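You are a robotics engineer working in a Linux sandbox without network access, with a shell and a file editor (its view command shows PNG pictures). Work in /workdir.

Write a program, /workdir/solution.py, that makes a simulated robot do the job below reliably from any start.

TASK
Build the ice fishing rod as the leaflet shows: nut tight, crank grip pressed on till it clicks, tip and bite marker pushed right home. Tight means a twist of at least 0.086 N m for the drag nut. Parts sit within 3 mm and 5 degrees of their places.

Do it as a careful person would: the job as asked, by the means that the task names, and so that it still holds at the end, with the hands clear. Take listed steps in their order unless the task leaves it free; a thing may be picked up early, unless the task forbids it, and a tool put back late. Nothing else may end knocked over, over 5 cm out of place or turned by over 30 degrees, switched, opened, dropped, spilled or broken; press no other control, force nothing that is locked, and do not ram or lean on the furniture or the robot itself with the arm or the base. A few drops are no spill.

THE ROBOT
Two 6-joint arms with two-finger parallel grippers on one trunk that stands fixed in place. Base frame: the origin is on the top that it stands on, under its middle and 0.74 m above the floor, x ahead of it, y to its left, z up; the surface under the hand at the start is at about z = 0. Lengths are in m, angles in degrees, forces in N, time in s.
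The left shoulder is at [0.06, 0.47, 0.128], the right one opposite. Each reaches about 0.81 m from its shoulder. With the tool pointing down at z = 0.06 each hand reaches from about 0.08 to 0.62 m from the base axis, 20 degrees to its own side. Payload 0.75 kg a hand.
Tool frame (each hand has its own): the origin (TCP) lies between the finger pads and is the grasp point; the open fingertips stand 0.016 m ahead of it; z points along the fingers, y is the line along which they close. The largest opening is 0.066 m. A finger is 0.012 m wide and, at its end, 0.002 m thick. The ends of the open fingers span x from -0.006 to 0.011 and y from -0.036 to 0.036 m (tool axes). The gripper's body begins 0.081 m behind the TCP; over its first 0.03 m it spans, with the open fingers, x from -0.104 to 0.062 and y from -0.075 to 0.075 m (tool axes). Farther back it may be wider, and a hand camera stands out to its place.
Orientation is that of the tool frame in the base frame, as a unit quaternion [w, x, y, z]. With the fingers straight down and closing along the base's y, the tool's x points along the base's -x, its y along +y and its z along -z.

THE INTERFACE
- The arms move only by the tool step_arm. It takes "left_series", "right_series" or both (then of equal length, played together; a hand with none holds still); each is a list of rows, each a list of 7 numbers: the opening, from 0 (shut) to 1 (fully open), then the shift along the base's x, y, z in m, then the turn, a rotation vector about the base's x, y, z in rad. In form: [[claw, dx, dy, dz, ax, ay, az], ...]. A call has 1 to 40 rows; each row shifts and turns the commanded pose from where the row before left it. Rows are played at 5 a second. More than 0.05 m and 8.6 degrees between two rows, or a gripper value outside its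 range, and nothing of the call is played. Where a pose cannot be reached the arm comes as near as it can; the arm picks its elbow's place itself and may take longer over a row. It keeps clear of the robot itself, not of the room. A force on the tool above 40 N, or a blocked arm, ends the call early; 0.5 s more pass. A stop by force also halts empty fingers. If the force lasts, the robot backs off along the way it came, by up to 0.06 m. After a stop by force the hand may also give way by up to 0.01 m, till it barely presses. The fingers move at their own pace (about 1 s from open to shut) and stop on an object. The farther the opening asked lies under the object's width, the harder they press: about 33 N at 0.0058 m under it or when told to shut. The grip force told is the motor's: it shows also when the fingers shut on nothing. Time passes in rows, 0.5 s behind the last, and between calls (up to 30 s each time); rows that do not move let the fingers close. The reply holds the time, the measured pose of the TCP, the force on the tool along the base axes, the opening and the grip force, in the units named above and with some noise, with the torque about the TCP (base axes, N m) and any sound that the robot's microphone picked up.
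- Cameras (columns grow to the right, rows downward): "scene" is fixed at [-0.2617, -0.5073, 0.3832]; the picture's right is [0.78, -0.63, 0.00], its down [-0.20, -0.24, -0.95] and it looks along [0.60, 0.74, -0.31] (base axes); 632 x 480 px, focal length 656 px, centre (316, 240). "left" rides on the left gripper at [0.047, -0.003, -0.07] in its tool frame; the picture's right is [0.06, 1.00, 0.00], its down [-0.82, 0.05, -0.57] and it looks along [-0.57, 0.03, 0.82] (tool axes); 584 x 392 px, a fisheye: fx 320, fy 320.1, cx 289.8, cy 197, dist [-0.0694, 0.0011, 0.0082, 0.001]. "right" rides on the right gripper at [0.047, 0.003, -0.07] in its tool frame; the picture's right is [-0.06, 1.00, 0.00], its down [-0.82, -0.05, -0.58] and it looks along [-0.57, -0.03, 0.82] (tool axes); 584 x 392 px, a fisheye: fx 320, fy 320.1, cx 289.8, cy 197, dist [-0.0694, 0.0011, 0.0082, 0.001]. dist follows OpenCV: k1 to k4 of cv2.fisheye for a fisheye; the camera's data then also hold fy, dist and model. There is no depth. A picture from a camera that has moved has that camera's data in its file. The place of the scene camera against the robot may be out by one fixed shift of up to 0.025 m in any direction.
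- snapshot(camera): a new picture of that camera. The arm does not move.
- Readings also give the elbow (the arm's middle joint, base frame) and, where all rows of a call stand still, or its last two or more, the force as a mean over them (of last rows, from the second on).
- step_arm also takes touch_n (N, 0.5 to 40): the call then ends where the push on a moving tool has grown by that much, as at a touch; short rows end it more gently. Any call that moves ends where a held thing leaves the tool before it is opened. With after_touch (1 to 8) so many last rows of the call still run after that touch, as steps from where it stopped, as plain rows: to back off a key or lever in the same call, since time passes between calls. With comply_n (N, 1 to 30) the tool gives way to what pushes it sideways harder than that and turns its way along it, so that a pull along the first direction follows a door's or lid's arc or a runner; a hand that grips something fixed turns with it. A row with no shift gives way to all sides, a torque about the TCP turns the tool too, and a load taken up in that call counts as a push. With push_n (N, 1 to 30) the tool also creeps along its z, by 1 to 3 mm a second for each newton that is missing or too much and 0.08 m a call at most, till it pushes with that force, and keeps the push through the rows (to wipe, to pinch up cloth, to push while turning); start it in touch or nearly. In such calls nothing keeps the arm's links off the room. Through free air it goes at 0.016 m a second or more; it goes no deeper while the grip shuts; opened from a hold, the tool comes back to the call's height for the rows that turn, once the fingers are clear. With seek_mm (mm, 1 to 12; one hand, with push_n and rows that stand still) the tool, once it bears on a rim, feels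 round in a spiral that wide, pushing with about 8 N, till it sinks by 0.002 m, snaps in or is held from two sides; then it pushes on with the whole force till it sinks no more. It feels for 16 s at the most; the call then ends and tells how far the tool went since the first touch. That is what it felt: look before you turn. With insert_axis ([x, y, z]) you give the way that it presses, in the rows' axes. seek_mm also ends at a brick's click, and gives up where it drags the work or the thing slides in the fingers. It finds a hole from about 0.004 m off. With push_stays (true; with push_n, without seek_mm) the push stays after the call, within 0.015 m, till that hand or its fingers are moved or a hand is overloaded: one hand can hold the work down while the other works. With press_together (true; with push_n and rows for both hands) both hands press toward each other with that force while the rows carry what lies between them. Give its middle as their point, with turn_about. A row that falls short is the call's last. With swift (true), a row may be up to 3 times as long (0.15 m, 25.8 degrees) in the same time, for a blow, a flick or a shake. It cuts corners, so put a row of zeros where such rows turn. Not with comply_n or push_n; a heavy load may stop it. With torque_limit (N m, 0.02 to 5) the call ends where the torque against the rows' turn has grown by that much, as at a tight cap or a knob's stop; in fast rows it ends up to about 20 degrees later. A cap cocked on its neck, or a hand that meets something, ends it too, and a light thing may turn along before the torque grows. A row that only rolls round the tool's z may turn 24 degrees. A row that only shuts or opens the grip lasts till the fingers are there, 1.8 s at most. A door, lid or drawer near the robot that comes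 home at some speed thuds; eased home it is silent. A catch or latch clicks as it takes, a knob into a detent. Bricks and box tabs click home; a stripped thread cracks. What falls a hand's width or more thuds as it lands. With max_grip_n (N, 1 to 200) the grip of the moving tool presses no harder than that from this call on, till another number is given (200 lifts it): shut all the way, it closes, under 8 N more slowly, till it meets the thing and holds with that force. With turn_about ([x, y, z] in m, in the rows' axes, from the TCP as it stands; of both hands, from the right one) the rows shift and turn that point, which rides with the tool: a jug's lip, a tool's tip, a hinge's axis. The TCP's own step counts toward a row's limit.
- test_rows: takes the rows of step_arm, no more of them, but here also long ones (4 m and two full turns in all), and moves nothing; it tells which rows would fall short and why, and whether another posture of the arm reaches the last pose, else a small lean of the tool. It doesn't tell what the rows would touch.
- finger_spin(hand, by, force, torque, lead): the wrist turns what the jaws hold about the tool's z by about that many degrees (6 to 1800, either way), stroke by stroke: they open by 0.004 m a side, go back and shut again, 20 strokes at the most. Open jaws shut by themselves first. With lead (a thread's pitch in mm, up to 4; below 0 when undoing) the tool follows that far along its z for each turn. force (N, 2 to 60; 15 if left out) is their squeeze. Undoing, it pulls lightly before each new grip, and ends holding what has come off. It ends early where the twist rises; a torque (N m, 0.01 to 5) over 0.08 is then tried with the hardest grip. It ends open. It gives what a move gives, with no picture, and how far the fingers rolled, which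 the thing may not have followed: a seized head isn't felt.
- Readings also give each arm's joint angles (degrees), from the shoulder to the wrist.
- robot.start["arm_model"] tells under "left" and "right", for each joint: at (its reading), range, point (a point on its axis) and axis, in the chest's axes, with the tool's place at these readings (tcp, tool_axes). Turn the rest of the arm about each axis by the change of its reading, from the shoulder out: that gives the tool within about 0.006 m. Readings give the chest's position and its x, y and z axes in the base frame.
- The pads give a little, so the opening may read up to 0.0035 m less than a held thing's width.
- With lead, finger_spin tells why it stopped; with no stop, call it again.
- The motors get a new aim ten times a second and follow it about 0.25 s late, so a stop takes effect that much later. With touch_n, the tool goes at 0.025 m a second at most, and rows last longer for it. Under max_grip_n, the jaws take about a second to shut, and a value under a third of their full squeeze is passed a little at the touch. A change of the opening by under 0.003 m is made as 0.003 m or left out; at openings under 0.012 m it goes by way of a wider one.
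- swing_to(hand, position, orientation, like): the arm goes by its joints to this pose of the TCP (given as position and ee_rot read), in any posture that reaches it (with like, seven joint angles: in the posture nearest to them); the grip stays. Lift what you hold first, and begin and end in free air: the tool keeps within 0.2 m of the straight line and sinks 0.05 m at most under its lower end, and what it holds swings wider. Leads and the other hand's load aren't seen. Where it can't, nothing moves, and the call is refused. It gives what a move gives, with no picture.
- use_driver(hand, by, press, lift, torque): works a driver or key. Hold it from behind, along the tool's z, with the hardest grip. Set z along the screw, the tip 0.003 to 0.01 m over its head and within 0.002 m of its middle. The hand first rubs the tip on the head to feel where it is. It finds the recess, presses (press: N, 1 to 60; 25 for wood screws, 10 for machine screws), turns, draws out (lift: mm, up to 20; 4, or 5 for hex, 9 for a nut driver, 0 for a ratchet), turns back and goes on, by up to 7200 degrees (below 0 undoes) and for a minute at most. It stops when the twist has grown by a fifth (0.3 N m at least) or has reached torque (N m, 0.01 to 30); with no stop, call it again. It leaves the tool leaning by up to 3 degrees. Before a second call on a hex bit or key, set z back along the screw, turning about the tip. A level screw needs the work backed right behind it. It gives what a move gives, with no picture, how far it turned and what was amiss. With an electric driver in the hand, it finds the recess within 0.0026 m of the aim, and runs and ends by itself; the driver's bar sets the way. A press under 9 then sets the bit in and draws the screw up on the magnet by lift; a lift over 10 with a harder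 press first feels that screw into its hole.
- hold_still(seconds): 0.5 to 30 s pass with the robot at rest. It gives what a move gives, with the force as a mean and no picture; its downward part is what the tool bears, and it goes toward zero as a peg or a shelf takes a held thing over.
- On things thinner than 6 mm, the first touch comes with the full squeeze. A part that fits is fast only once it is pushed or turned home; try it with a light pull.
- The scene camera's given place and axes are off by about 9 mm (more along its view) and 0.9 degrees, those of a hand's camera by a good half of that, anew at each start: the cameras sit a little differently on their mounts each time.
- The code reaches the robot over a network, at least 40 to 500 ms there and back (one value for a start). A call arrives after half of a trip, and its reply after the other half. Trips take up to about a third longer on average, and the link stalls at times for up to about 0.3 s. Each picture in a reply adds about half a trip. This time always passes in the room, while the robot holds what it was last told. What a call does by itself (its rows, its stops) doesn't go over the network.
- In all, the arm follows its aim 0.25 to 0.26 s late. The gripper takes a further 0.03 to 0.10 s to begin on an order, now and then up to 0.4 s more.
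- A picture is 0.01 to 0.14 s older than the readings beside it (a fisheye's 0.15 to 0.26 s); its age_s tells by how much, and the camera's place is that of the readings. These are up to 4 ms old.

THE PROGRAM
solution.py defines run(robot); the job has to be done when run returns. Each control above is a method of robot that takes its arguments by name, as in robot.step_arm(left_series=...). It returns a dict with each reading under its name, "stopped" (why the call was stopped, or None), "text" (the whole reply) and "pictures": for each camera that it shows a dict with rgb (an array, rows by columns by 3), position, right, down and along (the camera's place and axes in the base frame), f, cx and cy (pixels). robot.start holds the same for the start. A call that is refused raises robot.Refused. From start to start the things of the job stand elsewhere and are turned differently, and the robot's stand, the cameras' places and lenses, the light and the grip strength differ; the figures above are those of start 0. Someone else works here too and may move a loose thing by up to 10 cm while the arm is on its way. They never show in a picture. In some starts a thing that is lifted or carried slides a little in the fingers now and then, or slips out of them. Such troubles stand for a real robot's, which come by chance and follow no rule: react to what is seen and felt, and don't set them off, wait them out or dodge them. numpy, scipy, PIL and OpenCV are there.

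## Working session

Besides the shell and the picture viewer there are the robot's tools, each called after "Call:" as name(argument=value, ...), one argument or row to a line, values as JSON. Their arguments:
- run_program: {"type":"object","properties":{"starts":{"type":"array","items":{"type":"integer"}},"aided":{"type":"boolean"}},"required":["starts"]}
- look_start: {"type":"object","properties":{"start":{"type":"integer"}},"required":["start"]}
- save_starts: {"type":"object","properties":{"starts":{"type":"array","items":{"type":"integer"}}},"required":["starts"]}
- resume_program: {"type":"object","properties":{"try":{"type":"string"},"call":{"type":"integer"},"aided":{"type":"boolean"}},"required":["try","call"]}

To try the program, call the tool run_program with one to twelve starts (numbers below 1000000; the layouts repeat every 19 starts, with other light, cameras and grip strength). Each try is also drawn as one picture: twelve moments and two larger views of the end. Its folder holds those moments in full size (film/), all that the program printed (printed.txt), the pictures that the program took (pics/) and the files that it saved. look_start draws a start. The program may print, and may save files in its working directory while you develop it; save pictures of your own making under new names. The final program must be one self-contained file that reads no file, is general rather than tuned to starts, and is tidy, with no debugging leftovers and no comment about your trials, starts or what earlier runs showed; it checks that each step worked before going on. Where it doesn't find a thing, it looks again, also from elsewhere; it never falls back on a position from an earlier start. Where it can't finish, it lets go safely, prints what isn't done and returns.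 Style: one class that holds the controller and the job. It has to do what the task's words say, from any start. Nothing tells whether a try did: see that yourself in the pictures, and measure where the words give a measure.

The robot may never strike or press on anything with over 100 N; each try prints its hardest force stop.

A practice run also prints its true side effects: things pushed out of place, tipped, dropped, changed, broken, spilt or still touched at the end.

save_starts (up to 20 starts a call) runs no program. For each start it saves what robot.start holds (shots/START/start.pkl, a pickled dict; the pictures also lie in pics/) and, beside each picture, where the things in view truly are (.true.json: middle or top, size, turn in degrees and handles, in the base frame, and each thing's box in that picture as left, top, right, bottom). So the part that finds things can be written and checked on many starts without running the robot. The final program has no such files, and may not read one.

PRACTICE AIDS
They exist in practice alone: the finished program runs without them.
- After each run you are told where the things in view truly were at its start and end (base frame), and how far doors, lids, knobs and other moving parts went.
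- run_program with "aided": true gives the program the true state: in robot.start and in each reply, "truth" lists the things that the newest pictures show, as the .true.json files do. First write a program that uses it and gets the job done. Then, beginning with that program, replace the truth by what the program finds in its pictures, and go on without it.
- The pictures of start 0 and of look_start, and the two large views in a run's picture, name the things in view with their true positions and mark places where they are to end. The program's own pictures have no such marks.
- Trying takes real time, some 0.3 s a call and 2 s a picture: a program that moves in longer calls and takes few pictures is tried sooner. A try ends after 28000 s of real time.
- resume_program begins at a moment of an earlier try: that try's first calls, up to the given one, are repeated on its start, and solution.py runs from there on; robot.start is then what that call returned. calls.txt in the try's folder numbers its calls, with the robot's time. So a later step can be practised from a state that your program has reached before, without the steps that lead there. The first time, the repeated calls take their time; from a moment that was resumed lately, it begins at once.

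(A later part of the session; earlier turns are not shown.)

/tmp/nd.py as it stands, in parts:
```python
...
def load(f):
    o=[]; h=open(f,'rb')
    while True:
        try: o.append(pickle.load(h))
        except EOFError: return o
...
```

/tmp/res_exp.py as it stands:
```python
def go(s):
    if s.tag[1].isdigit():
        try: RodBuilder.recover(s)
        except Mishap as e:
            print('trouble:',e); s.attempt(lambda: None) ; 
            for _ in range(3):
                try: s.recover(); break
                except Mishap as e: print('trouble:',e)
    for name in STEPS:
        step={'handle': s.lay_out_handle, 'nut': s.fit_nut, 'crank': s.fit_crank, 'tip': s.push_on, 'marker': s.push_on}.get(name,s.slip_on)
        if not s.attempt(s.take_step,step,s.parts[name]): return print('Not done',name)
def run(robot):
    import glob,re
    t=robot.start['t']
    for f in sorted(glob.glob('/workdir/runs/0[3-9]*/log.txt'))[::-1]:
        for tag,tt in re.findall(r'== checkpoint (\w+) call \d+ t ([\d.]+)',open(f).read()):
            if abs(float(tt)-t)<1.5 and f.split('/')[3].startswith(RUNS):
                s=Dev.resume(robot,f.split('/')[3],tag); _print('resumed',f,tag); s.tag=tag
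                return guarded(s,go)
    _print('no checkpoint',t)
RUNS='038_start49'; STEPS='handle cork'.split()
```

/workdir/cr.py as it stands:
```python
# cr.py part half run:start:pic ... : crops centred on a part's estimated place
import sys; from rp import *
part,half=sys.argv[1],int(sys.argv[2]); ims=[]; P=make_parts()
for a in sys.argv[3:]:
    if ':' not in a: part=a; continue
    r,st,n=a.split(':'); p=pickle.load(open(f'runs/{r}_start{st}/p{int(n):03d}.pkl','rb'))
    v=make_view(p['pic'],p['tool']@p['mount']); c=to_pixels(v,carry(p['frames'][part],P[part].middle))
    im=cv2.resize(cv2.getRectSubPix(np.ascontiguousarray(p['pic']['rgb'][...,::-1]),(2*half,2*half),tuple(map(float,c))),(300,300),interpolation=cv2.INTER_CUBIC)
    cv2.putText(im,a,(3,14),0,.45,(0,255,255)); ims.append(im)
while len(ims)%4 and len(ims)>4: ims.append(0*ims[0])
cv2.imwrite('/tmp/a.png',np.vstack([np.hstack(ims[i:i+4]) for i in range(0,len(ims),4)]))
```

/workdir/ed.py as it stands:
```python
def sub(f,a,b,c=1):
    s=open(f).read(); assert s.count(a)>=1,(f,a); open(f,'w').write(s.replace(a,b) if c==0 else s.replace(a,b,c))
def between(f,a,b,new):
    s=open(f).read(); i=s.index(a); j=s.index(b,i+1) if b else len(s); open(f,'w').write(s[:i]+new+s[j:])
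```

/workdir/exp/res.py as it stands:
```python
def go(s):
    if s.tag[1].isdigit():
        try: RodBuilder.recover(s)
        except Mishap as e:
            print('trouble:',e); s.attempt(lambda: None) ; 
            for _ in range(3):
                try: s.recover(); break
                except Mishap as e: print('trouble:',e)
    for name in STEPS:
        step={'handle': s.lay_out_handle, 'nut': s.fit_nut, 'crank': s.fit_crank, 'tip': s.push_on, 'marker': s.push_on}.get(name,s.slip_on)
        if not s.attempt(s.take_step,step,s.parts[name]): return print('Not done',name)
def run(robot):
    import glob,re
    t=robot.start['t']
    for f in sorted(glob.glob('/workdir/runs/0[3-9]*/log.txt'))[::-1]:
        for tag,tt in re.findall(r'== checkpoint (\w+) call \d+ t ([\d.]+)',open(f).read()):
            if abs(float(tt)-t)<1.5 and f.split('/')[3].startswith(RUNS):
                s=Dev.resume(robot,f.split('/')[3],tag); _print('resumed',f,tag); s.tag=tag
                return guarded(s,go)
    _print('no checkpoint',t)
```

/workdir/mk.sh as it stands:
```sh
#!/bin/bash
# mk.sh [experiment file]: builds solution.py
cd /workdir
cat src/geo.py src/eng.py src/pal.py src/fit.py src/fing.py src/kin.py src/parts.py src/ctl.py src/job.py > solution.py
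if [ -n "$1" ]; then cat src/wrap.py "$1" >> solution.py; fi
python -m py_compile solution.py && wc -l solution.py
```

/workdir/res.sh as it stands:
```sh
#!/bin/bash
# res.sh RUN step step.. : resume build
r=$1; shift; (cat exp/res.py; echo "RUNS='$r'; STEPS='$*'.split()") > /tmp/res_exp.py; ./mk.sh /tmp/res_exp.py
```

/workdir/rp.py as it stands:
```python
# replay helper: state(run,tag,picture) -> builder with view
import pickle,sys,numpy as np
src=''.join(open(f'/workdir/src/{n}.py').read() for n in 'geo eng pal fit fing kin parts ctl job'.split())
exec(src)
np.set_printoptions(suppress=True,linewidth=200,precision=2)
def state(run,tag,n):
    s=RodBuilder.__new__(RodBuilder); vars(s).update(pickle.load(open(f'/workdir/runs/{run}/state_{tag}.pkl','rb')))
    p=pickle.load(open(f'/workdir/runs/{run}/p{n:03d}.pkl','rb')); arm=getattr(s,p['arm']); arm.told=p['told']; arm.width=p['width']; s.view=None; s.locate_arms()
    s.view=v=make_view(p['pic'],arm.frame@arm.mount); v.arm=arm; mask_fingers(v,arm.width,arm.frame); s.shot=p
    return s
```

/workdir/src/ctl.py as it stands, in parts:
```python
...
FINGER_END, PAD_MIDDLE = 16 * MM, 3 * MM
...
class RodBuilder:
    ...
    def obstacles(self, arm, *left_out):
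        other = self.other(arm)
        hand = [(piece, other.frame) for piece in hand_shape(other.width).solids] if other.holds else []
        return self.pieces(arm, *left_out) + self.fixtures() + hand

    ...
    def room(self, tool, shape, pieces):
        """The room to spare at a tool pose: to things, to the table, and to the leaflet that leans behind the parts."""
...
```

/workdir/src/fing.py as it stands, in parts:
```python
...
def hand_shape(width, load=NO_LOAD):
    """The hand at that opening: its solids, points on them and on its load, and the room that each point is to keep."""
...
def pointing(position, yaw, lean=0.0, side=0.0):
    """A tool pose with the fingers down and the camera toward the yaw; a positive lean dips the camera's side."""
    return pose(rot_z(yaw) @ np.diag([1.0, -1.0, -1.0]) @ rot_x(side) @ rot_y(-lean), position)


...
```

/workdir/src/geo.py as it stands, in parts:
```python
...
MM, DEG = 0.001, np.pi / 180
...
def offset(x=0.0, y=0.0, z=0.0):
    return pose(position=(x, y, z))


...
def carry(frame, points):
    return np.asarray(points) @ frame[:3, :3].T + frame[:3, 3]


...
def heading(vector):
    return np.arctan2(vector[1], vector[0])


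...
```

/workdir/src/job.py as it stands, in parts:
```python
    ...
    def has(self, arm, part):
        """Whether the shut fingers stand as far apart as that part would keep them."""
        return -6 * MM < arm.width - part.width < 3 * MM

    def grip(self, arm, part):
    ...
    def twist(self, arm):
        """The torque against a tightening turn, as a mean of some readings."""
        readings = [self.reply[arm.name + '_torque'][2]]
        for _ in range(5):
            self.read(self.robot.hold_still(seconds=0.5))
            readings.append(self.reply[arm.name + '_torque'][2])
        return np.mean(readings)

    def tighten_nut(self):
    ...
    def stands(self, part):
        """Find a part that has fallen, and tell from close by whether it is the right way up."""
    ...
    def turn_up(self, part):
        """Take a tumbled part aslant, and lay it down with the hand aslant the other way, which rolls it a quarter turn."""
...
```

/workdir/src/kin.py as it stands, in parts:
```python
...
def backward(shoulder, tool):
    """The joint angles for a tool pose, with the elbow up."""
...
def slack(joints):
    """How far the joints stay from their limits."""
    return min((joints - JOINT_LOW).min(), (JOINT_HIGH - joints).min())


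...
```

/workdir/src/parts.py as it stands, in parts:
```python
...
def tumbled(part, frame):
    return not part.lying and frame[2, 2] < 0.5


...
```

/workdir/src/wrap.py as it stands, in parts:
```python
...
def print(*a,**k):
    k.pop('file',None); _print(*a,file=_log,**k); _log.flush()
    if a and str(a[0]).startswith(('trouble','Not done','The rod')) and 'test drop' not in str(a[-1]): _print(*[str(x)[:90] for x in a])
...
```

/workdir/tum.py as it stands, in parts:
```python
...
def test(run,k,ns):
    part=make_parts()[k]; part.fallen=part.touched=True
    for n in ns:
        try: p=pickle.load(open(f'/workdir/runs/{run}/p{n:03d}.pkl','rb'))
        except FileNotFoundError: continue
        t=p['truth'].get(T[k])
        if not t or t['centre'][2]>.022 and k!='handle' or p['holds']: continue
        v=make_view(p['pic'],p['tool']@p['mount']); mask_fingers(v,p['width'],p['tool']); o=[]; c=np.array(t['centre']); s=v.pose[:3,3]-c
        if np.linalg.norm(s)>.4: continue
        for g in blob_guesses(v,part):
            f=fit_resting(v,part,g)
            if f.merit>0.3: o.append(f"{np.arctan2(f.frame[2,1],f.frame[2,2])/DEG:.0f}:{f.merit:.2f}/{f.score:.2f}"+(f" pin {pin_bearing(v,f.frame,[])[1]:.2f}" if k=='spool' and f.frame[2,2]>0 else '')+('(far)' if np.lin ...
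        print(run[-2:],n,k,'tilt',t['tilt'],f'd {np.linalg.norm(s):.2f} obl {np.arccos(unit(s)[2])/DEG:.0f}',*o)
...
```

```bash
cd /workdir && cat > /tmp/tu.py <<'E'
import sys; sys.path.insert(0,'/workdir')
from rp import *
s=state('040_start49','r34',7); part=s.handle
print('roll',np.arctan2(part.frame[2,1],part.frame[2,2])/DEG, carry(part.frame,part.grip_spot), carry(part.frame,(-.1,0,.0136)),carry(part.frame,(.07,0,.0136)))
along=heading(part.frame[:3,0])
for arm in s.arms:
  for yaw in (along,along+np.pi):
    for sl in (-47,-43,-35,-25,2,25,35,43,47):
        t=pointing(carry(part.frame, part.grip_spot), yaw, 0,sl*DEG) @ offset(-PAD_MIDDLE, 0, -9*MM)
        sh=hand_shape(part.width+14*MM); j=backward(arm.shoulder,t)
        print(arm.name,round(yaw/DEG),sl,'slack',round(slack(j)/DEG),j/DEG,'room',round(s.room(t,sh,s.obstacles(arm,part))/MM,1),'rel',round(np.arccos(-t[:3,2]@part.frame[:3,2])/DEG))
E
python /tmp/tu.py
```

```text
roll -134.12904832907418 [0.31 0.04 0.02] [0.33 0.1  0.02] [ 0.28 -0.07  0.02]
left -105 -47 slack -14 [ -49.31   86.85    0.    -32.74  129.62 -137.59] room -4.3 rel 87
left -105 -43 slack -14 [ -49.87   85.84    0.    -29.76  127.47 -136.54] room 0.6 rel 91
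left -105 -35 slack 7 [ -51.15   70.72   26.68  -21.4   110.57 -129.11] room 3.8 rel 99
left -105 -25 slack 17 [ -53.06   61.4    41.29  -15.36   97.1  -127.71] room 6.0 rel 109
left -105 2 slack 31 [ -60.03   44.5    68.72    1.57   65.39 -136.07] room 12.7 rel 136
left -105 25 slack 6 [ -67.6    37.27   85.62   28.45   45.11 -161.2 ] room 6.0 rel 159
left -105 35 slack -12 [ -71.05   36.46   91.3    46.51   41.22 -179.43] room 3.8 rel 169
left -105 43 slack 1 [-73.7   36.92  95.03  62.1   41.47 164.52] room 2.4 rel 177
left -105 47 slack 9 [-74.97  37.53  96.6   69.49  42.75 156.81] room 0.7 rel 178
left 75 -47 slack 29 [-75.38  38.24  95.27  68.7   43.25 -22.5 ] room 0.7 rel 178
left 75 -43 slack 28 [-74.13  37.65  93.71  61.4   42.04 -14.91] room 2.4 rel 177
left 75 -35 slack 28 [-71.5   37.2   89.98  46.05  41.87   0.83] room 3.8 rel 169
left 75 -25 slack 32 [-68.07  38.03  84.3   28.28  45.8   18.69] room 6.0 rel 159
left 75 2 slack 31 [-59.33  47.25  63.78  -1.49  70.39  45.78] room 12.7 rel 132
left 75 25 slack 16 [-53.54  62.47  39.25 -15.56  97.92  51.58] room 6.0 rel 109
left 75 35 slack 6 [-51.62  72.3   23.58 -21.84 111.82  49.82] room 3.8 rel 99
left 75 43 slack -14 [-50.33  85.86   0.   -30.02 127.22  42.98] room 1.2 rel 91
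left 75 47 slack -14 [-49.77  86.87   0.   -33.02 129.35  41.93] room -6.6 rel 87
right -105 -47 slack -14 [ 49.94  86.89   0.    44.84 110.55 -15.69] room -4.3 rel 87
right -105 -43 slack -14 [ 50.8   85.92   0.    41.16 109.59 -15.72] room 0.6 rel 91
right -105 -35 slack -14 [ 52.74  84.14   0.    33.74 107.67 -15.55] room 3.8 rel 99
right -105 -25 slack 0 [ 55.54  75.39  13.96  23.72  98.85 -17.88] room 6.0 rel 109
right -105 2 slack 15 [ 64.59  63.21  34.06  -1.98  82.36 -10.56] room 12.7 rel 136
right -105 25 slack 17 [ 72.73  61.36  41.36 -25.64  77.36   3.05] room 6.0 rel 159
right -105 35 slack 16 [ 75.95  62.44  42.88 -35.93  77.81   9.36] room 3.8 rel 169
right -105 43 slack 14 [ 78.26  64.03  43.42 -43.9   79.23  14.1 ] room 2.4 rel 177
right -105 47 slack 13 [ 79.31  65.05  43.48 -47.76  80.24  16.29] room 0.7 rel 178
right 75 -47 slack 4 [  79.35   63.55   46.43  -47.95   79.29 -162.59] room 0.7 rel 178
right 75 -43 slack 2 [  78.29   62.52   46.38  -44.09   78.2  -164.86] room 2.4 rel 177
right 75 -35 slack -3 [  75.96   60.89   45.86  -36.12   76.65 -169.77] room 3.8 rel 169
right 75 -25 slack -9 [  72.7    59.76   44.43  -25.79   76.02 -176.33] room 6.0 rel 159
right 75 2 slack -1 [ 63.03  62.25  35.89   1.97  82.29 167.35] room 12.7 rel 132
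right 75 25 slack 5 [ 55.34  71.87  20.93  23.51  95.77 160.55] room 6.0 rel 109
right 75 35 slack -8 [ 52.52  81.19   5.85  33.23 105.37 162.59] room 3.8 rel 99
right 75 43 slack -14 [ 50.57  85.88   0.    41.12 109.77 164.12] room 1.2 rel 91
right 75 47 slack -14 [ 49.69  86.87   0.    44.8  110.74 164.15] room -6.6 rel 87
```

```bash
cd /workdir && python - <<'E'
from ed import *
sub('src/job.py','''        """Whether the shut fingers stand as far apart as that part would keep them."""
        return -6 * MM < arm.width - part.width < 3 * MM
''','''        """Whether the shut fingers stand as far apart as that part would keep them."""
        return -6 * MM < arm.width - part.width < (12 if part.fallen else 3) * MM
''')
E
./res.sh 038_start49 handle cork
```

```text
1997 solution.py
```

Call:
resume_program(
  try="038_start49",
  call=49,
  aided=true,
)

```text
start 49: the program ran to its end; ended at 268 s after 164 calls; force stops 0; side effects: none; picture: runs/041_start49/film.png
truly, at the start (base frame, m): rod handle middle [0.26, 0.105, 0.02], turned -148.0 degrees; cork washer middle [0.372, 0.366, 0.02], turned -116.0 degrees; red line spool middle [0.31, -0.203, 0.012], turned -43.0 degrees; brass washer middle [0.348, 0.317, 0.019], turned -116.0 degrees; yellow rod tip middle [0.479, 0.014, 0.02], turned -83.0 degrees; bite marker middle [0.433, 0.02, 0.02], turned -83.0 degrees; drag nut middle [0.377, 0.225, 0.007], turned -179.0 degrees; crank grip middle [0.551, 0.406, 0.006], turned 12.0 degrees; tip rest middle [0.455, 0.026, 0.011], turned -83.0 degrees; leaflet middle [0.636, 0.098, 0.133], turned -90.0 degrees; parts board middle [0.379, 0.38, 0.012], turned -116.0 degrees
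truly, at the end (base frame, m): rod handle middle [0.221, 0.036, 0.02], turned -90.0 degrees; cork washer middle [0.221, 0.002, 0.01], turned -45.0 degrees; red line spool middle [0.31, -0.203, 0.012], turned -43.0 degrees; brass washer middle [0.348, 0.317, 0.019], turned -116.0 degrees; yellow rod tip middle [0.479, 0.014, 0.02], turned -83.0 degrees; bite marker middle [0.433, 0.02, 0.02], turned -83.0 degrees; drag nut middle [0.377, 0.225, 0.007], turned -179.0 degrees; crank grip middle [0.551, 0.406, 0.006], turned 12.0 degrees; tip rest middle [0.455, 0.026, 0.011], turned -83.0 degrees; parts board middle [0.379, 0.38, 0.012], turned -116.0 degrees; leaflet middle [0.636, 0.098, 0.133], turned -90.0 degrees; ice fishing lure middle [0.63, -0.45, 0.006], turned -88.0 degrees
resumed /workdir/runs/038_start49/log.txt r49
```

```bash
cd /workdir && head -70 runs/041_start49/log.txt | cut -c1-170
```

```text
  [4] jaws left 8 -> 8.0 force 0.1
  [9] p1 track handle FAIL 0.00/0.88 s0 err [-75.5  24.7   0. ] yaw -4.9
  [12] p2 track handle ok 0.92/0.80 s0 err [1.  0.2 9.2] yaw -4.7
  [12] p2 search handle ok 0.92/0.80 s0 err [1.  0.2 9.2] yaw -4.7
  [16] p3 track handle ok 0.91/0.75 s0 err [-0.9  0.6  9.4] yaw -3.6
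  [16] p3 search handle ok 0.91/0.75 s0 err [-0.9  0.6  9.4] yaw -3.6
  [23] p5 track handle ok 0.92/0.71 s0 err [-0.7  0.9  9.3] yaw -3.6
  [26] p6 track handle ok 0.90/0.68 s0 err [-1.1  1.   9.5] yaw -3.5
  [33] p7 track handle ok 0.87/0.65 s0 err [-1.3  1.   9.6] yaw -3.5
    before grip handle [3.2 0.7 6.9]
  [39] jaws left 0 -> 33.1 force 26.3
  [42] p8 track handle ok 0.76/0.60 s1 err [-0.4 -0.3 40.9] yaw -2.4 in hand [ 1.7 -0.4  3.7] axis [-2.1 42.2 38.7]
  [46] jaws left 41 -> 41.0 force 0.0
  [49] p9 track handle ok 0.87/0.66 s0 err [-0.7 -3.7 10. ] yaw -3.7
  [52] p10 track handle ok 0.92/0.86 s0 err [ 0.  -4.1 10. ] yaw -3.8
  [60] p12 track handle ok 0.92/0.86 s0 err [ 0.1 -3.8  8.9] yaw -3.4
  [60] p12 search handle ok 0.92/0.86 s0 err [ 0.1 -3.8  8.9] yaw -3.4
  [63] p13 track handle ok 0.94/0.63 s0 err [-0.2 -4.3  9. ] yaw -3.4
  [67] p14 track handle ok 0.85/0.60 s4 err [ 0.4 -2.5  9.2] yaw -3.2
  [71] p15 track handle ok 0.85/0.59 s1 err [ 0.4 -2.7  9.2] yaw -3.2
    before grip handle [ 2.8 -0.6  8.9]
  [74] jaws left 0 -> 25.5 force 26.1
  [77] p16 track handle ok 0.79/0.54 s1 err [ 0.1 -3.  39.8] yaw -2.3 in hand [2.8 0.3 8.4] axis [  2.4 -57.2   0.4]
  [81] jaws left 34 -> 33.4 force 0.3
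  [84] p17 track handle ok 0.84/0.57 s4 err [ 2.7 -3.6  0. ] yaw 0.4
  [87] p18 track handle ok 0.94/1.00 s3 err [ 3.4 -1.4  0. ] yaw 0.1
  [91] p19 track handle ok 0.91/0.97 s2 err [ 2.3 -1.4  0. ] yaw 0.3
  [91] p19 search handle ok 0.91/0.97 s2 err [ 2.3 -1.4  0. ] yaw 0.3
  [94] p20 track handle ok 0.91/0.69 s2 err [ 3.  -1.6  0. ] yaw 0.3
  [97] p21 track handle ok 0.91/0.57 s0 err [ 2.9 -1.5  0. ] yaw 0.3
  [102] p22 track handle ok 0.88/0.55 s1 err [ 2.9 -1.6  0. ] yaw 0.3
    before grip handle [ 2.2 -0.4 15.7]
  [107] jaws left 0 -> 23.2 force 25.3
  [110] p23 track handle ok 0.93/0.43 s1 err [ 3.8 -1.8 30.6] yaw 0.2 in hand [ 1.6 -0.  15.9] axis [ -0.7   0.8 -57.3]
  [114] jaws left 31 -> 31.2 force 0.1
  [117] p24 track handle ok 0.93/0.56 s0 err [ 3.7 -1.  -0. ] yaw 0.2
    TRUE handle ([0.221, 0.036, 0.02], [0.0, 0.041], 'yaw', -90.0, 'tilt', 0)
== checkpoint handle call 117 t 222.0 zero L [-0.1  0.4 -0.5 -0.  -0.8  3.7] R [ 0.   0.1 -0.1 -1.1 -0.5  0.1]
  [120] p25 track cork ok 0.90/1.00 s2 err [ 6.6 -0.3 -0. ]
  [123] p26 track cork ok 0.88/1.00 s1 err [ 6.6 -0.4 -0. ]
  [126] p27 track cork ok 0.75/1.00 s0 err [ 6.7 -0.7 -0. ]
    before grip cork [ 3.5 -0.1 11.9]
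  [132] jaws left 0 -> 30.4 force 25.9
  [135] p28 track cork ok 0.64/0.80 s0 err [ 6.  -0.2  0.3] in hand [ 4.2 -0.  11.5] axis [  0.4  -0.4 -57.3]
  [139] p29 track cork ok 0.88/0.81 s0 err [ 3.8 -1.4 -1.9] in hand [ 4.2 -0.1 11.4] axis [  0.2  -0.7 -57.3]
  [139] p29 track handle ok 0.93/0.44 s0 err [ 4.2 -1.6 -0. ] yaw 0.2
  [144] p30 track cork ok 0.89/0.80 s0 err [ 4.6 -1.  -0.5] in hand [ 4.2 -0.1 11.4] axis [  0.3  -0.8 -57.3]
  [144] p30 track handle ok 0.92/0.42 s0 err [ 4.3 -1.6 -0. ] yaw 0.2
   feed cork washer left 0.1 at [  0.1  -0.3 -28.8] [-0.4, 1.7, 3.6]
  [161] jaws left 35 -> 34.6 force 0.0
  [164] p31 track handle ok 0.89/0.46 s0 err [ 4.  -1.6 -0. ] yaw 0.2
  [164] p31 track cork ok 0.96/1.00 s0 err [ 3.9 -1.6 -0.1] on handle [ 0.6 -0.1  8. ] axis [ 2.7  0.5 57.2] TRUE z [0.008, 0.011] tilt 0
    TRUE cork ([0.221, 0.002, 0.01], [0.008, 0.011], 'yaw', -45.0, 'tilt', 0)
== checkpoint cork call 164 t 268.3 zero L [-0.1  0.5 -0.6 -0.1 -0.8  3.7] R [-0.   0.   0.  -1.1 -0.5  0. ]
calls 164 pictures 31 t 268.3 cpu 17
```

```bash
cd /workdir && ./res.sh 038_start50 spool
```

```text
1997 solution.py
```

Call:
resume_program(
  try="038_start50",
  call=116,
  aided=true,
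)

```text
start 50: the program ran to its end; ended at 1453 s after 825 calls; force stops 0; side effects: none; picture: runs/042_start50/film.png
truly, at the start (base frame, m): rod handle middle [0.105, 0.172, 0.02], turned 128.0 degrees; cork washer middle [0.357, 0.269, 0.02], turned -86.0 degrees; red line spool middle [0.262, -0.114, 0.012], turned -97.0 degrees; brass washer middle [0.361, 0.214, 0.019], turned -86.0 degrees; yellow rod tip middle [0.339, 0.034, 0.02], turned -103.0 degrees; bite marker middle [0.298, 0.055, 0.02], turned -103.0 degrees; drag nut middle [0.434, 0.214, 0.007], turned 2.0 degrees; crank grip middle [0.475, 0.398, 0.006], turned -7.0 degrees; ice fishing lure middle [0.58, -0.45, 0.006], turned -88.0 degrees; parts board middle [0.356, 0.284, 0.012], turned -86.0 degrees; ice fishing lure middle [0.62, -0.37, 0.006], turned -101.0 degrees; woolly hat middle [0.57, 0.598, 0.093], turned -75.0 degrees; leaflet middle [0.577, 0.108, 0.133], turned -88.0 degrees; cloudberry jar middle [0.63, -0.77, 0.053], turned -127.0 degrees; tip rest middle [0.32, 0.054, 0.011], turned -103.0 degrees
truly, at the end (base frame, m): rod handle middle [0.198, 0.028, 0.02], turned -90.0 degrees; cork washer middle [0.197, -0.006, 0.01], turned 21.0 degrees; red line spool middle [0.113, -0.102, 0.029], turned 120.0 degrees; brass washer middle [0.36, 0.215, 0.019], turned -86.0 degrees; yellow rod tip middle [0.339, 0.034, 0.02], turned -103.0 degrees; bite marker middle [0.298, 0.055, 0.02], turned -103.0 degrees; drag nut middle [0.434, 0.214, 0.007], turned 2.0 degrees; crank grip middle [0.475, 0.398, 0.006], turned -7.0 degrees; tip rest middle [0.32, 0.054, 0.011], turned -103.0 degrees; leaflet middle [0.577, 0.108, 0.133], turned -88.0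 degrees; parts board middle [0.356, 0.284, 0.012], turned -86.0 degrees; ice fishing lure middle [0.58, -0.45, 0.006], turned -88.0 degrees; ice fishing lure middle [0.62, -0.37, 0.006], turned -101.0 degrees
resumed /workdir/runs/038_start50/log.txt r116
trouble: the spool does not come to rest the right way up
trouble: not found: spool
trouble: not found: spool
trouble: not found: spool
trouble: not found: spool
trouble: not found: spool
trouble: not found: spool
trouble: not found: spool
trouble: not found: spool
trouble: not found: spool
Not done spool
```

```bash
cd /workdir && head -80 runs/042_start50/log.txt | cut -c1-150
```

```text
  [3] jaws right 8 -> 8.1 force 0.0
  [9] p1 track handle ok 0.94/0.89 s1 err [3.4 1.2 0.1] yaw -1.0
  [13] p2 track handle ok 0.95/0.74 s0 err [3.2 1.  0.1] yaw -1.1
  [17] p3 track handle ok 0.93/0.70 s0 err [3.1 1.  0.1] yaw -1.1
  [20] p4 track spool FAIL 0.06/1.00 s0 err [-75.5  29.6   4. ]
  [20] p4 track spool ok 0.90/0.84 s0 err [4.  0.8 5.1]
  [20] p4 search spool ok 0.90/0.84 s0 err [4.  0.8 5.1]
  [24] p5 track spool ok 0.89/1.00 s0 err [4.  0.4 3.8]
  [24] p5 search spool ok 0.89/1.00 s0 err [4.  0.4 3.8]
  [28] p6 track spool ok 0.93/1.00 s0 err [ 3.7 -0.1  3.9]
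  [28] p6 search spool ok 0.93/1.00 s0 err [ 3.7 -0.1  3.9]
  [31] p7 track spool ok 0.95/1.00 s0 err [ 3.7 -0.   3.7]
  [35] p8 track spool ok 0.94/1.00 s0 err [3.5 0.5 3.8]
  [41] p9 track spool ok 0.93/1.00 s1 err [3.6 0.2 3.9]
    before grip spool [2.5 0.3 9.6]
  [47] jaws right 0 -> 57.0 force 29.5
  [50] p10 track spool ok 0.91/0.87 s1 err [ 3.  -0.5  4.9] in hand [2.7 0.1 9.7] axis [-41.9  -2.3  39. ]
  [54] jaws right 65 -> 64.8 force 0.1
  [57] p11 track spool ok 0.92/1.00 s4 err [-2.6  5.8 30.1]
  [60] p12 track spool ok 0.80/1.00 s6 err [ 0.6  2.9 32.1]
  [64] p13 track spool ok 0.86/1.00 s0 err [-7.9  0.2 30.1]
  [64] p13 search spool ok 0.86/1.00 s0 err [-7.9  0.2 30.1]
  [68] p14 track spool ok 0.81/1.00 s0 err [-8.2  0.5 29.9]
  [68] p14 search spool ok 0.81/1.00 s0 err [-8.2  0.5 29.9]
  [71] p15 track spool ok 0.86/1.00 s0 err [-8.1  0.3 30. ]
  [74] p16 track spool ok 0.79/1.00 s0 err [-8.4  0.5 30.1]
  [78] p17 track spool ok 0.75/1.00 s0 err [-8.3  0.3 30. ]
    before grip spool [3.3 0.5 8.8]
  [80] jaws right 0 -> 55.5 force 29.5
  [83] p18 track spool ok 0.74/0.98 s0 err [-9.   0.4 30.6] in hand [ 3.2 -0.2  8.9] axis [57.2  0.2 -2.4]
  [87] jaws right 63 -> 62.9 force 0.1
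  [90] p19 track spool ok 0.79/1.00 s95 err [-5.  -3.2 10.2]
  [93] p20 track spool ok 0.91/1.00 s1 err [-4.3 -0.7 10.2]
  [97] p21 track spool ok 0.93/1.00 s0 err [-0.8  1.3  5.7]
  [97] p21 search spool ok 0.93/1.00 s0 err [-0.8  1.3  5.7]
  [101] p22 track spool ok 0.84/1.00 s0 err [0.9 2.1 7. ]
  [101] p22 search spool ok 0.84/1.00 s0 err [0.9 2.1 7. ]
  [104] p23 track spool ok 0.98/1.00 s0 err [1.3 2.2 7.1]
  [108] p24 track spool ok 0.79/1.00 s1 err [0.7 1.5 6.5]
  [113] p25 track spool ok 0.86/1.00 s0 err [0.5 1.4 6.3]
    before grip spool [ 3.7 -0.4  8.5]
  [116] jaws right 0 -> 56.2 force 30.0
  [119] p26 track spool ok 0.91/0.87 s0 err [0.4 0.7 7. ] in hand [3.6 0.1 8.4] axis [-46.5  -1.4  33.4]
  [123] jaws right 64 -> 64.4 force 0.0
  [126] p27 track spool ok 0.88/1.00 s5 err [-0.5  3.2 23.2]
  [129] p28 track spool ok 0.88/1.00 s0 err [ 0.1  2.4 22.9]
  [133] p29 track spool ok 0.85/1.00 s0 err [-7.9 -1.9 23.7]
  [133] p29 search spool ok 0.85/1.00 s0 err [-7.9 -1.9 23.7]
  [137] p30 track spool ok 0.81/1.00 s0 err [-7.8 -1.4 22.8]
  [137] p30 search spool ok 0.81/1.00 s0 err [-7.8 -1.4 22.8]
  [140] p31 track spool ok 0.84/1.00 s0 err [-7.8 -1.7 22.9]
  [143] p32 track spool ok 0.78/1.00 s0 err [-7.8 -1.6 23. ]
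  [146] p33 track spool ok 0.76/1.00 s0 err [-7.6 -1.8 22.9]
    before grip spool [ 3.1 -0.4  8.8]
  [148] jaws right 0 -> 55.1 force 28.8
  [151] p34 track spool ok 0.77/0.96 s0 err [-7.5 -1.4 24. ] in hand [ 2.9 -0.   8.6] axis [57.2  0.2 -3. ]
  [155] jaws right 63 -> 63.3 force 0.1
  [158] p35 track spool ok 0.82/1.00 s76 err [-6.  -3.9 12.2]
  [161] p36 track spool ok 0.91/1.00 s1 err [-6.  -1.8 12.2]
  [165] p37 track spool ok 0.93/1.00 s0 err [-2.5  0.6  6.7]
  [165] p37 search spool ok 0.93/1.00 s0 err [-2.5  0.6  6.7]
  [169] p38 track spool ok 0.86/1.00 s0 err [-1.5  1.4  8.7]
  [169] p38 search spool ok 0.86/1.00 s0 err [-1.5  1.4  8.7]
  [172] p39 track spool ok 0.98/1.00 s0 err [-1.   1.4  8.6]
  [176] p40 track spool ok 0.81/1.00 s1 err [-1.3  1.3  8.2]
  [180] p41 track spool ok 0.86/1.00 s0 err [-1.2  1.4  8.2]
    before grip spool [ 2.5 -0.1  8.6]
  [184] jaws right 0 -> 55.1 force 29.9
  [187] p42 track spool ok 0.91/0.85 s0 err [-0.4  1.2  7.9] in hand [ 2.  -0.   8.7] axis [-46.9   0.2  33. ]
  [191] jaws right 63 -> 63.3 force 0.0
  [194] p43 track spool ok 0.92/1.00 s5 err [-0.2  2.5 18.3]
trouble: the spool does not come to rest the right way up
== checkpoint r194 call 194 t 459.7 zero L [-1.   0.1  0.4  4.6 -1.7 -0.7] R [-1.2  0.6 -0.9  1.1  2.   0.9]
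  [201] p44 track handle ok 0.92/0.83 s0 err [ 1.5  1.5 -0.1] yaw -0.0
  [205] p45 track handle ok 0.94/0.81 s1 err [ 1.8  1.2 -0.2] yaw -0.0
  [209] p46 track handle ok 0.92/0.73 s2 err [ 2.2  2.  -0.2] yaw -0.2
  [212] p47 track spool ok 0.90/1.00 s1 err [-0.3  2.8 19. ]
  [216] p48 track spool ok 0.86/1.00 s0 err [-8.5 -2.7 18.5]
  [216] p48 search spool ok 0.86/1.00 s0 err [-8.5 -2.7 18.5]
  [220] p49 track spool ok 0.85/1.00 s0 err [-8.4 -2.8 18.3]
```

```bash
cd /workdir && python cr.py spool 150 042:50:{6,10,11,17,18,19,20,22} && python - <<'E'
import pickle
for n in (6,10,11,17,18,19,20,22,27,35,38):
    p=pickle.load(open(f'/workdir/runs/042_start50/p{n:03d}.pkl','rb')); t=p['truth'].get('red line spool'); print(n,t and (t['centre'],t['tilt'],t['yaw'],t['foot_top_z']),p['frames']['spool'][:3,2].round(2),p['frames']['spool'][:3,3].round(3),p['tool'][:3,2].round(2))
E
```

```text
6 ([0.28, -0.029, 0.01], 175, 179.0, [-0.004, 0.025]) [-0.08  0.01 -1.  ] [ 0.285 -0.029  0.022] [-0.    0.01 -1.  ]
10 ([0.281, -0.027, 0.041], 175, 179.0, [0.026, 0.056]) [-0.07  0.01 -1.  ] [ 0.285 -0.028  0.052] [ 0.58  0.36 -0.73]
11 ([0.136, -0.151, 0.029], 90, -64.0, [-0.012, 0.07]) [0.88 0.47 0.07] [ 0.121 -0.146  0.029] [ 0.64  0.37 -0.67]
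17 ([0.136, -0.151, 0.029], 90, -64.0, [-0.012, 0.07]) [-0.9  -0.43  0.01] [ 0.138 -0.146  0.029] [ 0.03  0.01 -1.  ]
18 ([0.134, -0.15, 0.058], 90, -64.0, [0.017, 0.099]) [-0.9  -0.43  0.01] [ 0.135 -0.145  0.059] [ 0.03  0.02 -1.  ]
19 ([0.187, -0.253, 0.008], 168, 23.0, [-0.01, 0.026]) [0. 0. 1.] [ 0.179 -0.261  0.   ] [-0.34 -0.59 -0.73]
20 ([0.187, -0.253, 0.008], 168, 23.0, [-0.01, 0.026]) [-0.01 -0.01  1.  ] [ 0.182 -0.256  0.   ] [-0.2  -0.36 -0.91]
22 ([0.187, -0.253, 0.008], 168, 23.0, [-0.01, 0.026]) [ 0.18  0.06 -0.98] [ 0.184 -0.252  0.018] [-0.01 -0.   -1.  ]
27 ([0.136, -0.143, 0.028], 90, -62.0, [-0.007, 0.064]) [0.86 0.47 0.2 ] [ 0.121 -0.146  0.028] [ 0.64  0.37 -0.67]
35 ([0.181, -0.256, 0.008], 168, 47.0, [-0.012, 0.027]) [0. 0. 1.] [ 0.18 -0.26  0.  ] [-0.34 -0.6  -0.73]
38 ([0.181, -0.256, 0.008], 168, 47.0, [-0.012, 0.027]) [ 0.17  0.1  -0.98] [ 0.177 -0.256  0.016] [-0.01 -0.   -1.  ]
```

View /tmp/a.png

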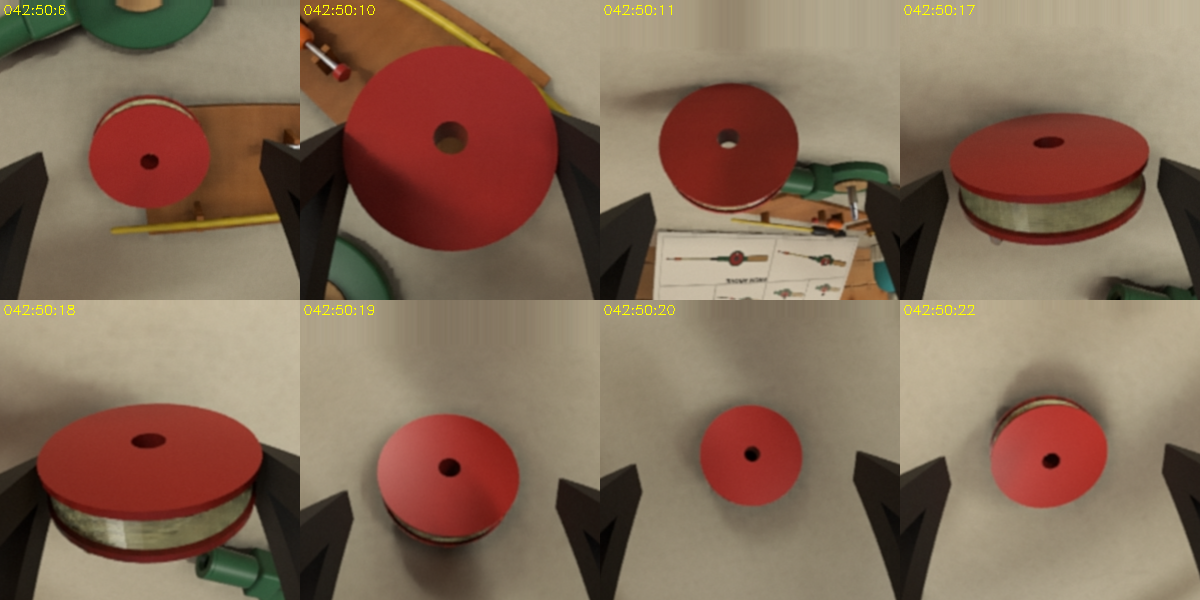

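```bash
cd /workdir && python - <<'E'
from ed import *
sub('src/job.py','''        for _ in range(5):
            if part.carrier is None and self.stands(part):
                return
            self.turn_up(part)
''','''        for tries in range(7):
            doubtful = part.carrier is None and not (tries and tumbled(part, part.frame))
            if doubtful and self.stands(part):
                return
            self.turn_up(part)
''')
E
grep -n "trouble" runs/042_start50/log.txt | head -3; awk 'NR>80' runs/042_start50/log.txt | grep -B12 -m1 "not found" | cut -c1-150; awk 'NR>80' runs/042_start50/log.txt | grep "spool" | sed -n 28,60p | cut -c1-150;  ./res.sh 038_start50 spool
```

```text
72:trouble: the spool does not come to rest the right way up
152:trouble: not found: spool
196:trouble: not found: spool
  [320] p75 search crank ok 0.87/1.00 s0 err [ 2.2  3.5 -1.4]
  [320] p75 track tip ok 0.89/0.36 s1 err [ 2.7  1.5 -0.1] yaw -0.3
  [320] p75 track marker ok 0.92/0.49 s0 err [ 2.7  1.9 -0. ] yaw -0.2
  [323] p76 track brass ok 0.84/0.58 s1 err [ 3.8  1.9 -0.2]
  [323] p76 track nut ok 0.97/1.00 s0 err [ 4.7  1.9 -1.1]
  [323] p76 track crank ok 0.77/1.00 s0 err [ 3.9  2.3 -0.9]
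  [326] p77 track handle FAIL 0.37/0.10 s0 err [ 1.3  1.7 -0.1] yaw -0.7
  [326] p77 track brass ok 0.89/1.00 s0 err [ 3.9  1.8 -0.2]
  [326] p77 track nut ok 0.97/1.00 s0 err [ 4.7  1.8 -1.1]
  [329] p78 track handle ok 0.91/0.54 s0 err [ 1.3  1.7 -0.1] yaw -0.7
  [329] p78 track tip ok 0.97/0.96 s0 err [ 2.6  1.5 -0. ] yaw -0.3
  [329] p78 track marker ok 0.92/1.00 s0 err [ 2.6  1.9 -0. ] yaw -0.1
trouble: not found: spool
Not done spool
1998 solution.py
```

Call:
resume_program(
  try="038_start50",
  call=116,
  aided=true,
)

```text
start 50: the program ran to its end; ended at 354 s after 138 calls; force stops 0; side effects: none; picture: runs/043_start50/film.png
truly, at the start (base frame, m): rod handle middle [0.105, 0.172, 0.02], turned 128.0 degrees; cork washer middle [0.357, 0.269, 0.02], turned -86.0 degrees; red line spool middle [0.262, -0.114, 0.012], turned -97.0 degrees; brass washer middle [0.361, 0.214, 0.019], turned -86.0 degrees; yellow rod tip middle [0.339, 0.034, 0.02], turned -103.0 degrees; bite marker middle [0.298, 0.055, 0.02], turned -103.0 degrees; drag nut middle [0.434, 0.214, 0.007], turned 2.0 degrees; crank grip middle [0.475, 0.398, 0.006], turned -7.0 degrees; ice fishing lure middle [0.58, -0.45, 0.006], turned -88.0 degrees; parts board middle [0.356, 0.284, 0.012], turned -86.0 degrees; ice fishing lure middle [0.62, -0.37, 0.006], turned -101.0 degrees; woolly hat middle [0.57, 0.598, 0.093], turned -75.0 degrees; leaflet middle [0.577, 0.108, 0.133], turned -88.0 degrees; cloudberry jar middle [0.63, -0.77, 0.053], turned -127.0 degrees; tip rest middle [0.32, 0.054, 0.011], turned -103.0 degrees
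truly, at the end (base frame, m): rod handle middle [0.198, 0.028, 0.02], turned -91.0 degrees; cork washer middle [0.196, -0.006, 0.01], turned 20.0 degrees; red line spool middle [0.197, -0.005, 0.023], turned -8.0 degrees; brass washer middle [0.36, 0.215, 0.019], turned -86.0 degrees; yellow rod tip middle [0.339, 0.034, 0.02], turned -103.0 degrees; bite marker middle [0.298, 0.055, 0.02], turned -103.0 degrees; drag nut middle [0.434, 0.214, 0.007], turned 2.0 degrees; crank grip middle [0.475, 0.398, 0.006], turned -7.0 degrees; tip rest middle [0.32, 0.054, 0.011], turned -103.0 degrees; parts board middle [0.356, 0.284, 0.012], turned -86.0 degrees; leaflet middle [0.577, 0.108, 0.133], turned -88.0 degrees; woolly hat middle [0.57, 0.598, 0.093], turned -75.0 degrees
resumed /workdir/runs/038_start50/log.txt r116
```

```bash
cd /workdir && sed -n 81,112p runs/042_start50/log.txt | cut -c1-150; python - <<'E'
import sys; sys.path.insert(0,'/workdir')
from tum import *
test('042_start50','spool',range(50,80))
E
./res.sh 038_start51 nut
```

```text
  [220] p49 search spool ok 0.85/1.00 s0 err [-8.4 -2.8 18.3]
  [223] p50 track spool ok 0.85/1.00 s0 err [-8.6 -3.  18.3]
  [226] p51 track spool ok 0.78/1.00 s0 err [-8.3 -2.9 18.4]
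  [229] p52 track spool ok 0.76/1.00 s0 err [-8.1 -2.8 18.3]
    before grip spool [2.5 0.  8.3]
  [233] jaws right 0 -> 56.2 force 29.9
  [236] p53 track spool ok 0.76/0.96 s0 err [-8.2 -2.1 19.1] in hand [ 2.3 -0.1  8.8] axis [57.2 -0.2 -3. ]
  [240] jaws right 64 -> 64.4 force 0.1
  [243] p54 track spool ok 0.78/1.00 s58 err [-5.4 -5.2 12.2]
  [246] p55 track spool ok 0.91/1.00 s0 err [-5.2 -3.4 12.2]
  [250] p56 track spool ok 0.93/1.00 s0 err [-2.6 -0.8  6.5]
  [250] p56 search spool ok 0.93/1.00 s0 err [-2.6 -0.8  6.5]
  [254] p57 track spool ok 0.86/1.00 s0 err [-1.8  0.7  8.4]
  [254] p57 search spool ok 0.86/1.00 s0 err [-1.8  0.7  8.4]
  [257] p58 track spool ok 0.99/1.00 s0 err [-1.4  0.6  8.3]
  [261] p59 track spool ok 0.75/1.00 s1 err [-1.5  0.7  8.1]
  [264] p60 track spool ok 0.81/1.00 s0 err [-1.6  0.5  8. ]
    before grip spool [ 3.3 -0.5  9.4]
  [267] jaws right 0 -> 57.0 force 30.0
  [270] p61 track spool ok 0.88/0.90 s0 err [-1.8  0.9  7.5] in hand [2.9 0.  9. ] axis [-46.6  -2.5  33.3]
  [274] jaws right 65 -> 65.1 force 0.1
  [277] p62 track spool FAIL 0.06/1.00 s0 err [ 17.3 -38.   21.2]
  [279] jaws right 66 -> 65.1 force 0.1
  [285] p64 track handle ok 0.92/0.78 s1 err [ 2.6  2.1 -0.3] yaw -0.3
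  [285] p64 track brass ok 0.87/1.00 s1 err [ 5.8  2.3 -0.1]
  [285] p64 track nut ok 0.88/1.00 s0 err [ 7.   2.6 -1.3]
  [285] p64 track crank ok 0.84/1.00 s0 err [10.3  5.1 -0.5]
  [285] p64 track tip ok 0.96/0.30 s0 err [4.7 1.9 0. ] yaw -0.1
  [288] p65 track handle ok 0.88/0.40 s1 err [ 3.2  1.8 -0.2] yaw -0.3
  [288] p65 track brass ok 0.85/1.00 s2 err [ 5.3  2.4 -0.1]
  [288] p65 track nut ok 0.96/1.00 s0 err [ 6.7  2.7 -1.6]
  [288] p65 track crank ok 0.86/1.00 s1 err [10.1  5.  -0.8]
50 54 spool tilt 168 d 0.14 obl 21 179:0.73/0.75
50 55 spool tilt 168 d 0.19 obl 2 169:0.81/0.95
50 56 spool tilt 168 d 0.17 obl 27 178:0.78/0.92
50 57 spool tilt 168 d 0.16 obl 26 171:0.77/0.87
50 58 spool tilt 168 d 0.16 obl 14 180:0.75/0.86
50 59 spool tilt 168 d 0.12 obl 20 177:0.67/0.75
50 60 spool tilt 168 d 0.10 obl 16 173:0.72/0.82
1998 solution.py
```

Call:
resume_program(
  try="038_start51",
  call=388,
  aided=true,
)

```text
start 51: the program ran to its end; ended at 979 s after 339 calls; force stops 0; side effects: none; picture: runs/044_start51/film.png
truly, at the start (base frame, m): rod handle middle [0.137, -0.197, 0.02], turned 168.0 degrees; cork washer middle [0.322, 0.074, 0.02], turned -120.0 degrees; red line spool middle [0.333, -0.186, 0.012], turned 124.0 degrees; brass washer middle [0.294, 0.027, 0.019], turned -120.0 degrees; yellow rod tip middle [0.457, -0.16, 0.02], turned -93.0 degrees; bite marker middle [0.414, -0.147, 0.02], turned -93.0 degrees; drag nut middle [0.441, 0.135, 0.007], turned -59.0 degrees; crank grip middle [0.299, 0.279, 0.006], turned -84.0 degrees; parts board middle [0.33, 0.087, 0.012], turned -120.0 degrees; tip rest middle [0.436, -0.144, 0.011], turned -93.0 degrees; leaflet middle [0.628, -0.123, 0.133], turned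 -92.0 degrees
truly, at the end (base frame, m): rod handle middle [0.187, 0.007, 0.02], turned -91.0 degrees; red line spool middle [0.186, -0.026, 0.023], turned -117.0 degrees; brass washer middle [0.186, -0.026, 0.026], turned 142.0 degrees; yellow rod tip middle [0.457, -0.16, 0.02], turned -93.0 degrees; bite marker middle [0.414, -0.147, 0.02], turned -93.0 degrees; drag nut middle [0.186, -0.026, 0.034], turned 15.0 degrees; crank grip middle [0.299, 0.279, 0.006], turned -84.0 degrees; parts board middle [0.33, 0.087, 0.012], turned -120.0 degrees; tip rest middle [0.436, -0.144, 0.011], turned -93.0 degrees; leaflet middle [0.628, -0.123, 0.133], turned -92.0 degrees
resumed /workdir/runs/038_start51/log.txt r388
```

```bash
cd /workdir && head -32 runs/044_start51/log.txt | cut -c1-130; sed -i "s/t\['centre'\]\[2\]>.022/t['centre'][2]>.032/" tum.py; python - <<'E'
import sys; sys.path.insert(0,'/workdir')
from tum import *
test('042_start50','spool',range(62,80))
import cv2
ims=[pickle.load(open(f'/workdir/runs/042_start50/p{n:03d}.pkl','rb'))['pic']['rgb'][...,::-1] for n in (62,63)]
cv2.imwrite('/tmp/a.png',np.hstack(ims))
E
./res.sh 038_start52 nut
```

```text
  [4] jaws left 8 -> 8.0 force 0.1
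  [9] p1 track handle ok 0.73/0.77 s0 err [-1.7  1.2  0. ] yaw 0.0
  [13] p2 track handle ok 0.64/0.76 s1 err [-1.2  1.6  0. ] yaw 0.1
  [17] p3 track handle ok 0.58/0.71 s0 err [-1.4  1.7  0.1] yaw 0.2
  [27] p6 track handle ok 0.86/1.00 s0 err [-1.7  1.3  0. ] yaw 0.3
  [27] p6 track crank ok 0.81/1.00 s0 err [-1.4  1.2 -0.4]
  [30] p7 track handle ok 0.59/0.17 s0 err [-1.8  0.9  0. ] yaw 0.3
  [30] p7 track crank ok 0.81/1.00 s2 err [-1.7  0.8 -0.1]
  [33] p8 track tip ok 0.92/0.26 s0 err [0.5 0.5 0. ] yaw 0.2
  [33] p8 track marker ok 0.91/0.49 s0 err [-0.   1.4  0. ] yaw -0.3
  [36] p9 track handle ok 0.90/0.70 s0 err [-0.7  0.5  0. ] yaw 0.3
  [36] p9 track marker ok 0.79/0.72 s1 err [ 0.3  0.7 -0. ] yaw -0.4
  [40] p10 track handle ok 0.86/0.97 s0 err [-0.1  0.8  0. ] yaw 0.3
  [40] p10 track tip ok 0.65/1.00 s0 err [ 1.3 -0.4 -0. ] yaw 0.1
  [40] p10 track marker ok 0.92/1.00 s0 err [ 0.6  0.4 -0. ] yaw -0.4
  [43] p11 track tip ok 0.92/1.00 s0 err [ 1.1 -0.6 -0. ] yaw 0.1
  [43] p11 track marker ok 0.91/1.00 s0 err [ 0.5  0.4 -0. ] yaw -0.5
  [46] p12 track tip ok 0.97/0.68 s0 err [ 1.4 -0.5 -0. ] yaw -0.0
  [46] p12 track marker ok 0.93/1.00 s0 err [0.4 0.5 0. ] yaw 0.0
  [49] p13 track handle ok 0.80/0.39 s0 err [-0.2  0.8  0. ] yaw 0.3
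  [49] p13 track tip ok 0.94/0.72 s0 err [ 1.3 -0.2 -0. ] yaw 0.0
  [49] p13 track marker ok 0.92/1.00 s1 err [0.3 0.9 0. ] yaw 0.2
  [52] p14 track handle ok 0.67/0.17 s0 err [-0.  1.  0.] yaw 0.3
  [55] p15 track tip ok 0.61/0.15 s0 err [ 1.5  0.  -0. ] yaw -0.0
  [58] p16 track handle ok 0.83/0.48 s1 err [-0.1  1.   0. ] yaw 0.3
  [58] p16 track nut ok 0.82/1.00 s0 err [-1.1  0.   5.6]
  [58] p16 search nut ok 0.82/1.00 s0 err [-1.1  0.   5.6]
  [62] p17 track nut ok 0.87/1.00 s0 err [-0.3 -1.7  8.9]
  [62] p17 search nut ok 0.87/1.00 s0 err [-0.3 -1.7  8.9]
  [69] p19 track nut ok 0.77/1.00 s0 err [-0.3 -1.9  8.8]
  [72] p20 track nut ok 0.82/1.00 s0 err [-0.4 -2.   8.9]
  [76] p21 track nut ok 0.81/1.00 s1 err [-0.4 -2.2  9.2]
50 62 spool tilt 90 d 0.15 obl 69
50 63 spool tilt 90 d 0.24 obl 34
50 67 spool tilt 90 d 0.31 obl 28
50 68 spool tilt 90 d 0.26 obl 9
50 69 spool tilt 90 d 0.29 obl 29
50 70 spool tilt 90 d 0.34 obl 38
50 71 spool tilt 90 d 0.35 obl 38 89:0.50/0.66 pin 0.02
50 72 spool tilt 90 d 0.29 obl 19
50 78 spool tilt 90 d 0.34 obl 39
50 79 spool tilt 90 d 0.20 obl 38
1998 solution.py
```

View /tmp/a.png

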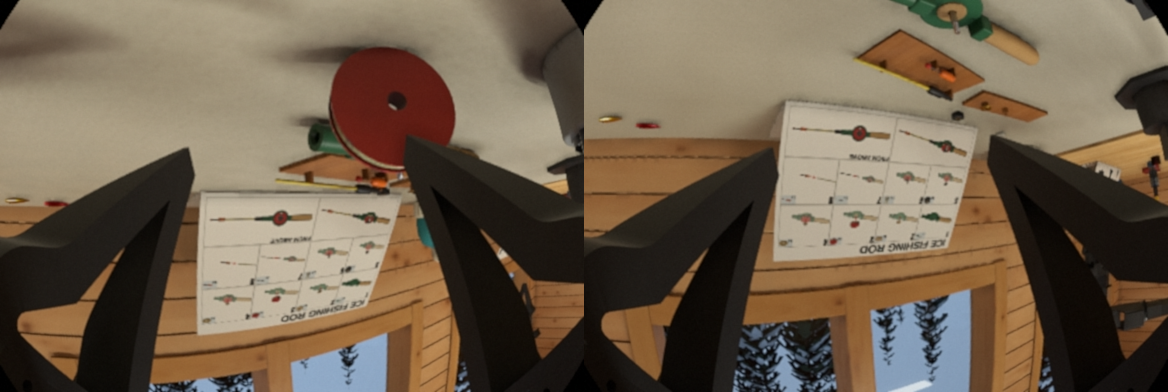

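Call:
resume_program(
  try="038_start52",
  call=242,
  aided=true,
)

```text
start 52: the program ran to its end; ended at 856 s after 316 calls; force stops 0; side effects: none; picture: runs/045_start52/film.png
truly, at the start (base frame, m): rod handle middle [0.195, 0.165, 0.02], turned -77.0 degrees; cork washer middle [0.371, 0.215, 0.02], turned -87.0 degrees; red line spool middle [0.196, -0.147, 0.012], turned -74.0 degrees; brass washer middle [0.374, 0.16, 0.019], turned -87.0 degrees; yellow rod tip middle [0.445, -0.019, 0.02], turned -64.0 degrees; bite marker middle [0.4, -0.028, 0.02], turned -64.0 degrees; drag nut middle [0.442, 0.118, 0.007], turned 92.0 degrees; crank grip middle [0.437, 0.248, 0.006], turned 131.0 degrees; tip rest middle [0.418, -0.015, 0.011], turned -64.0 degrees; woolly hat middle [0.621, 0.548, 0.093], turned -75.0 degrees; parts board middle [0.37, 0.23, 0.012], turned -87.0 degrees; leaflet middle [0.623, 0.023, 0.133], turned -87.0 degrees
truly, at the end (base frame, m): rod handle middle [0.237, 0.04, 0.02], turned -88.0 degrees; red line spool middle [0.237, 0.007, 0.023], turned 3.0 degrees; brass washer middle [0.237, 0.007, 0.026], turned -126.0 degrees; yellow rod tip middle [0.445, -0.019, 0.02], turned -64.0 degrees; bite marker middle [0.4, -0.028, 0.02], turned -64.0 degrees; drag nut middle [0.238, 0.007, 0.034], turned -161.0 degrees; crank grip middle [0.437, 0.248, 0.006], turned 131.0 degrees; parts board middle [0.37, 0.23, 0.012], turned -87.0 degrees; tip rest middle [0.418, -0.015, 0.011], turned -64.0 degrees; leaflet middle [0.623, 0.023, 0.133], turned -87.0 degrees
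resumed /workdir/runs/038_start52/log.txt r242
```

```bash
cd /workdir && ./res.sh 038_start42 brass
```

```text
1998 solution.py
```

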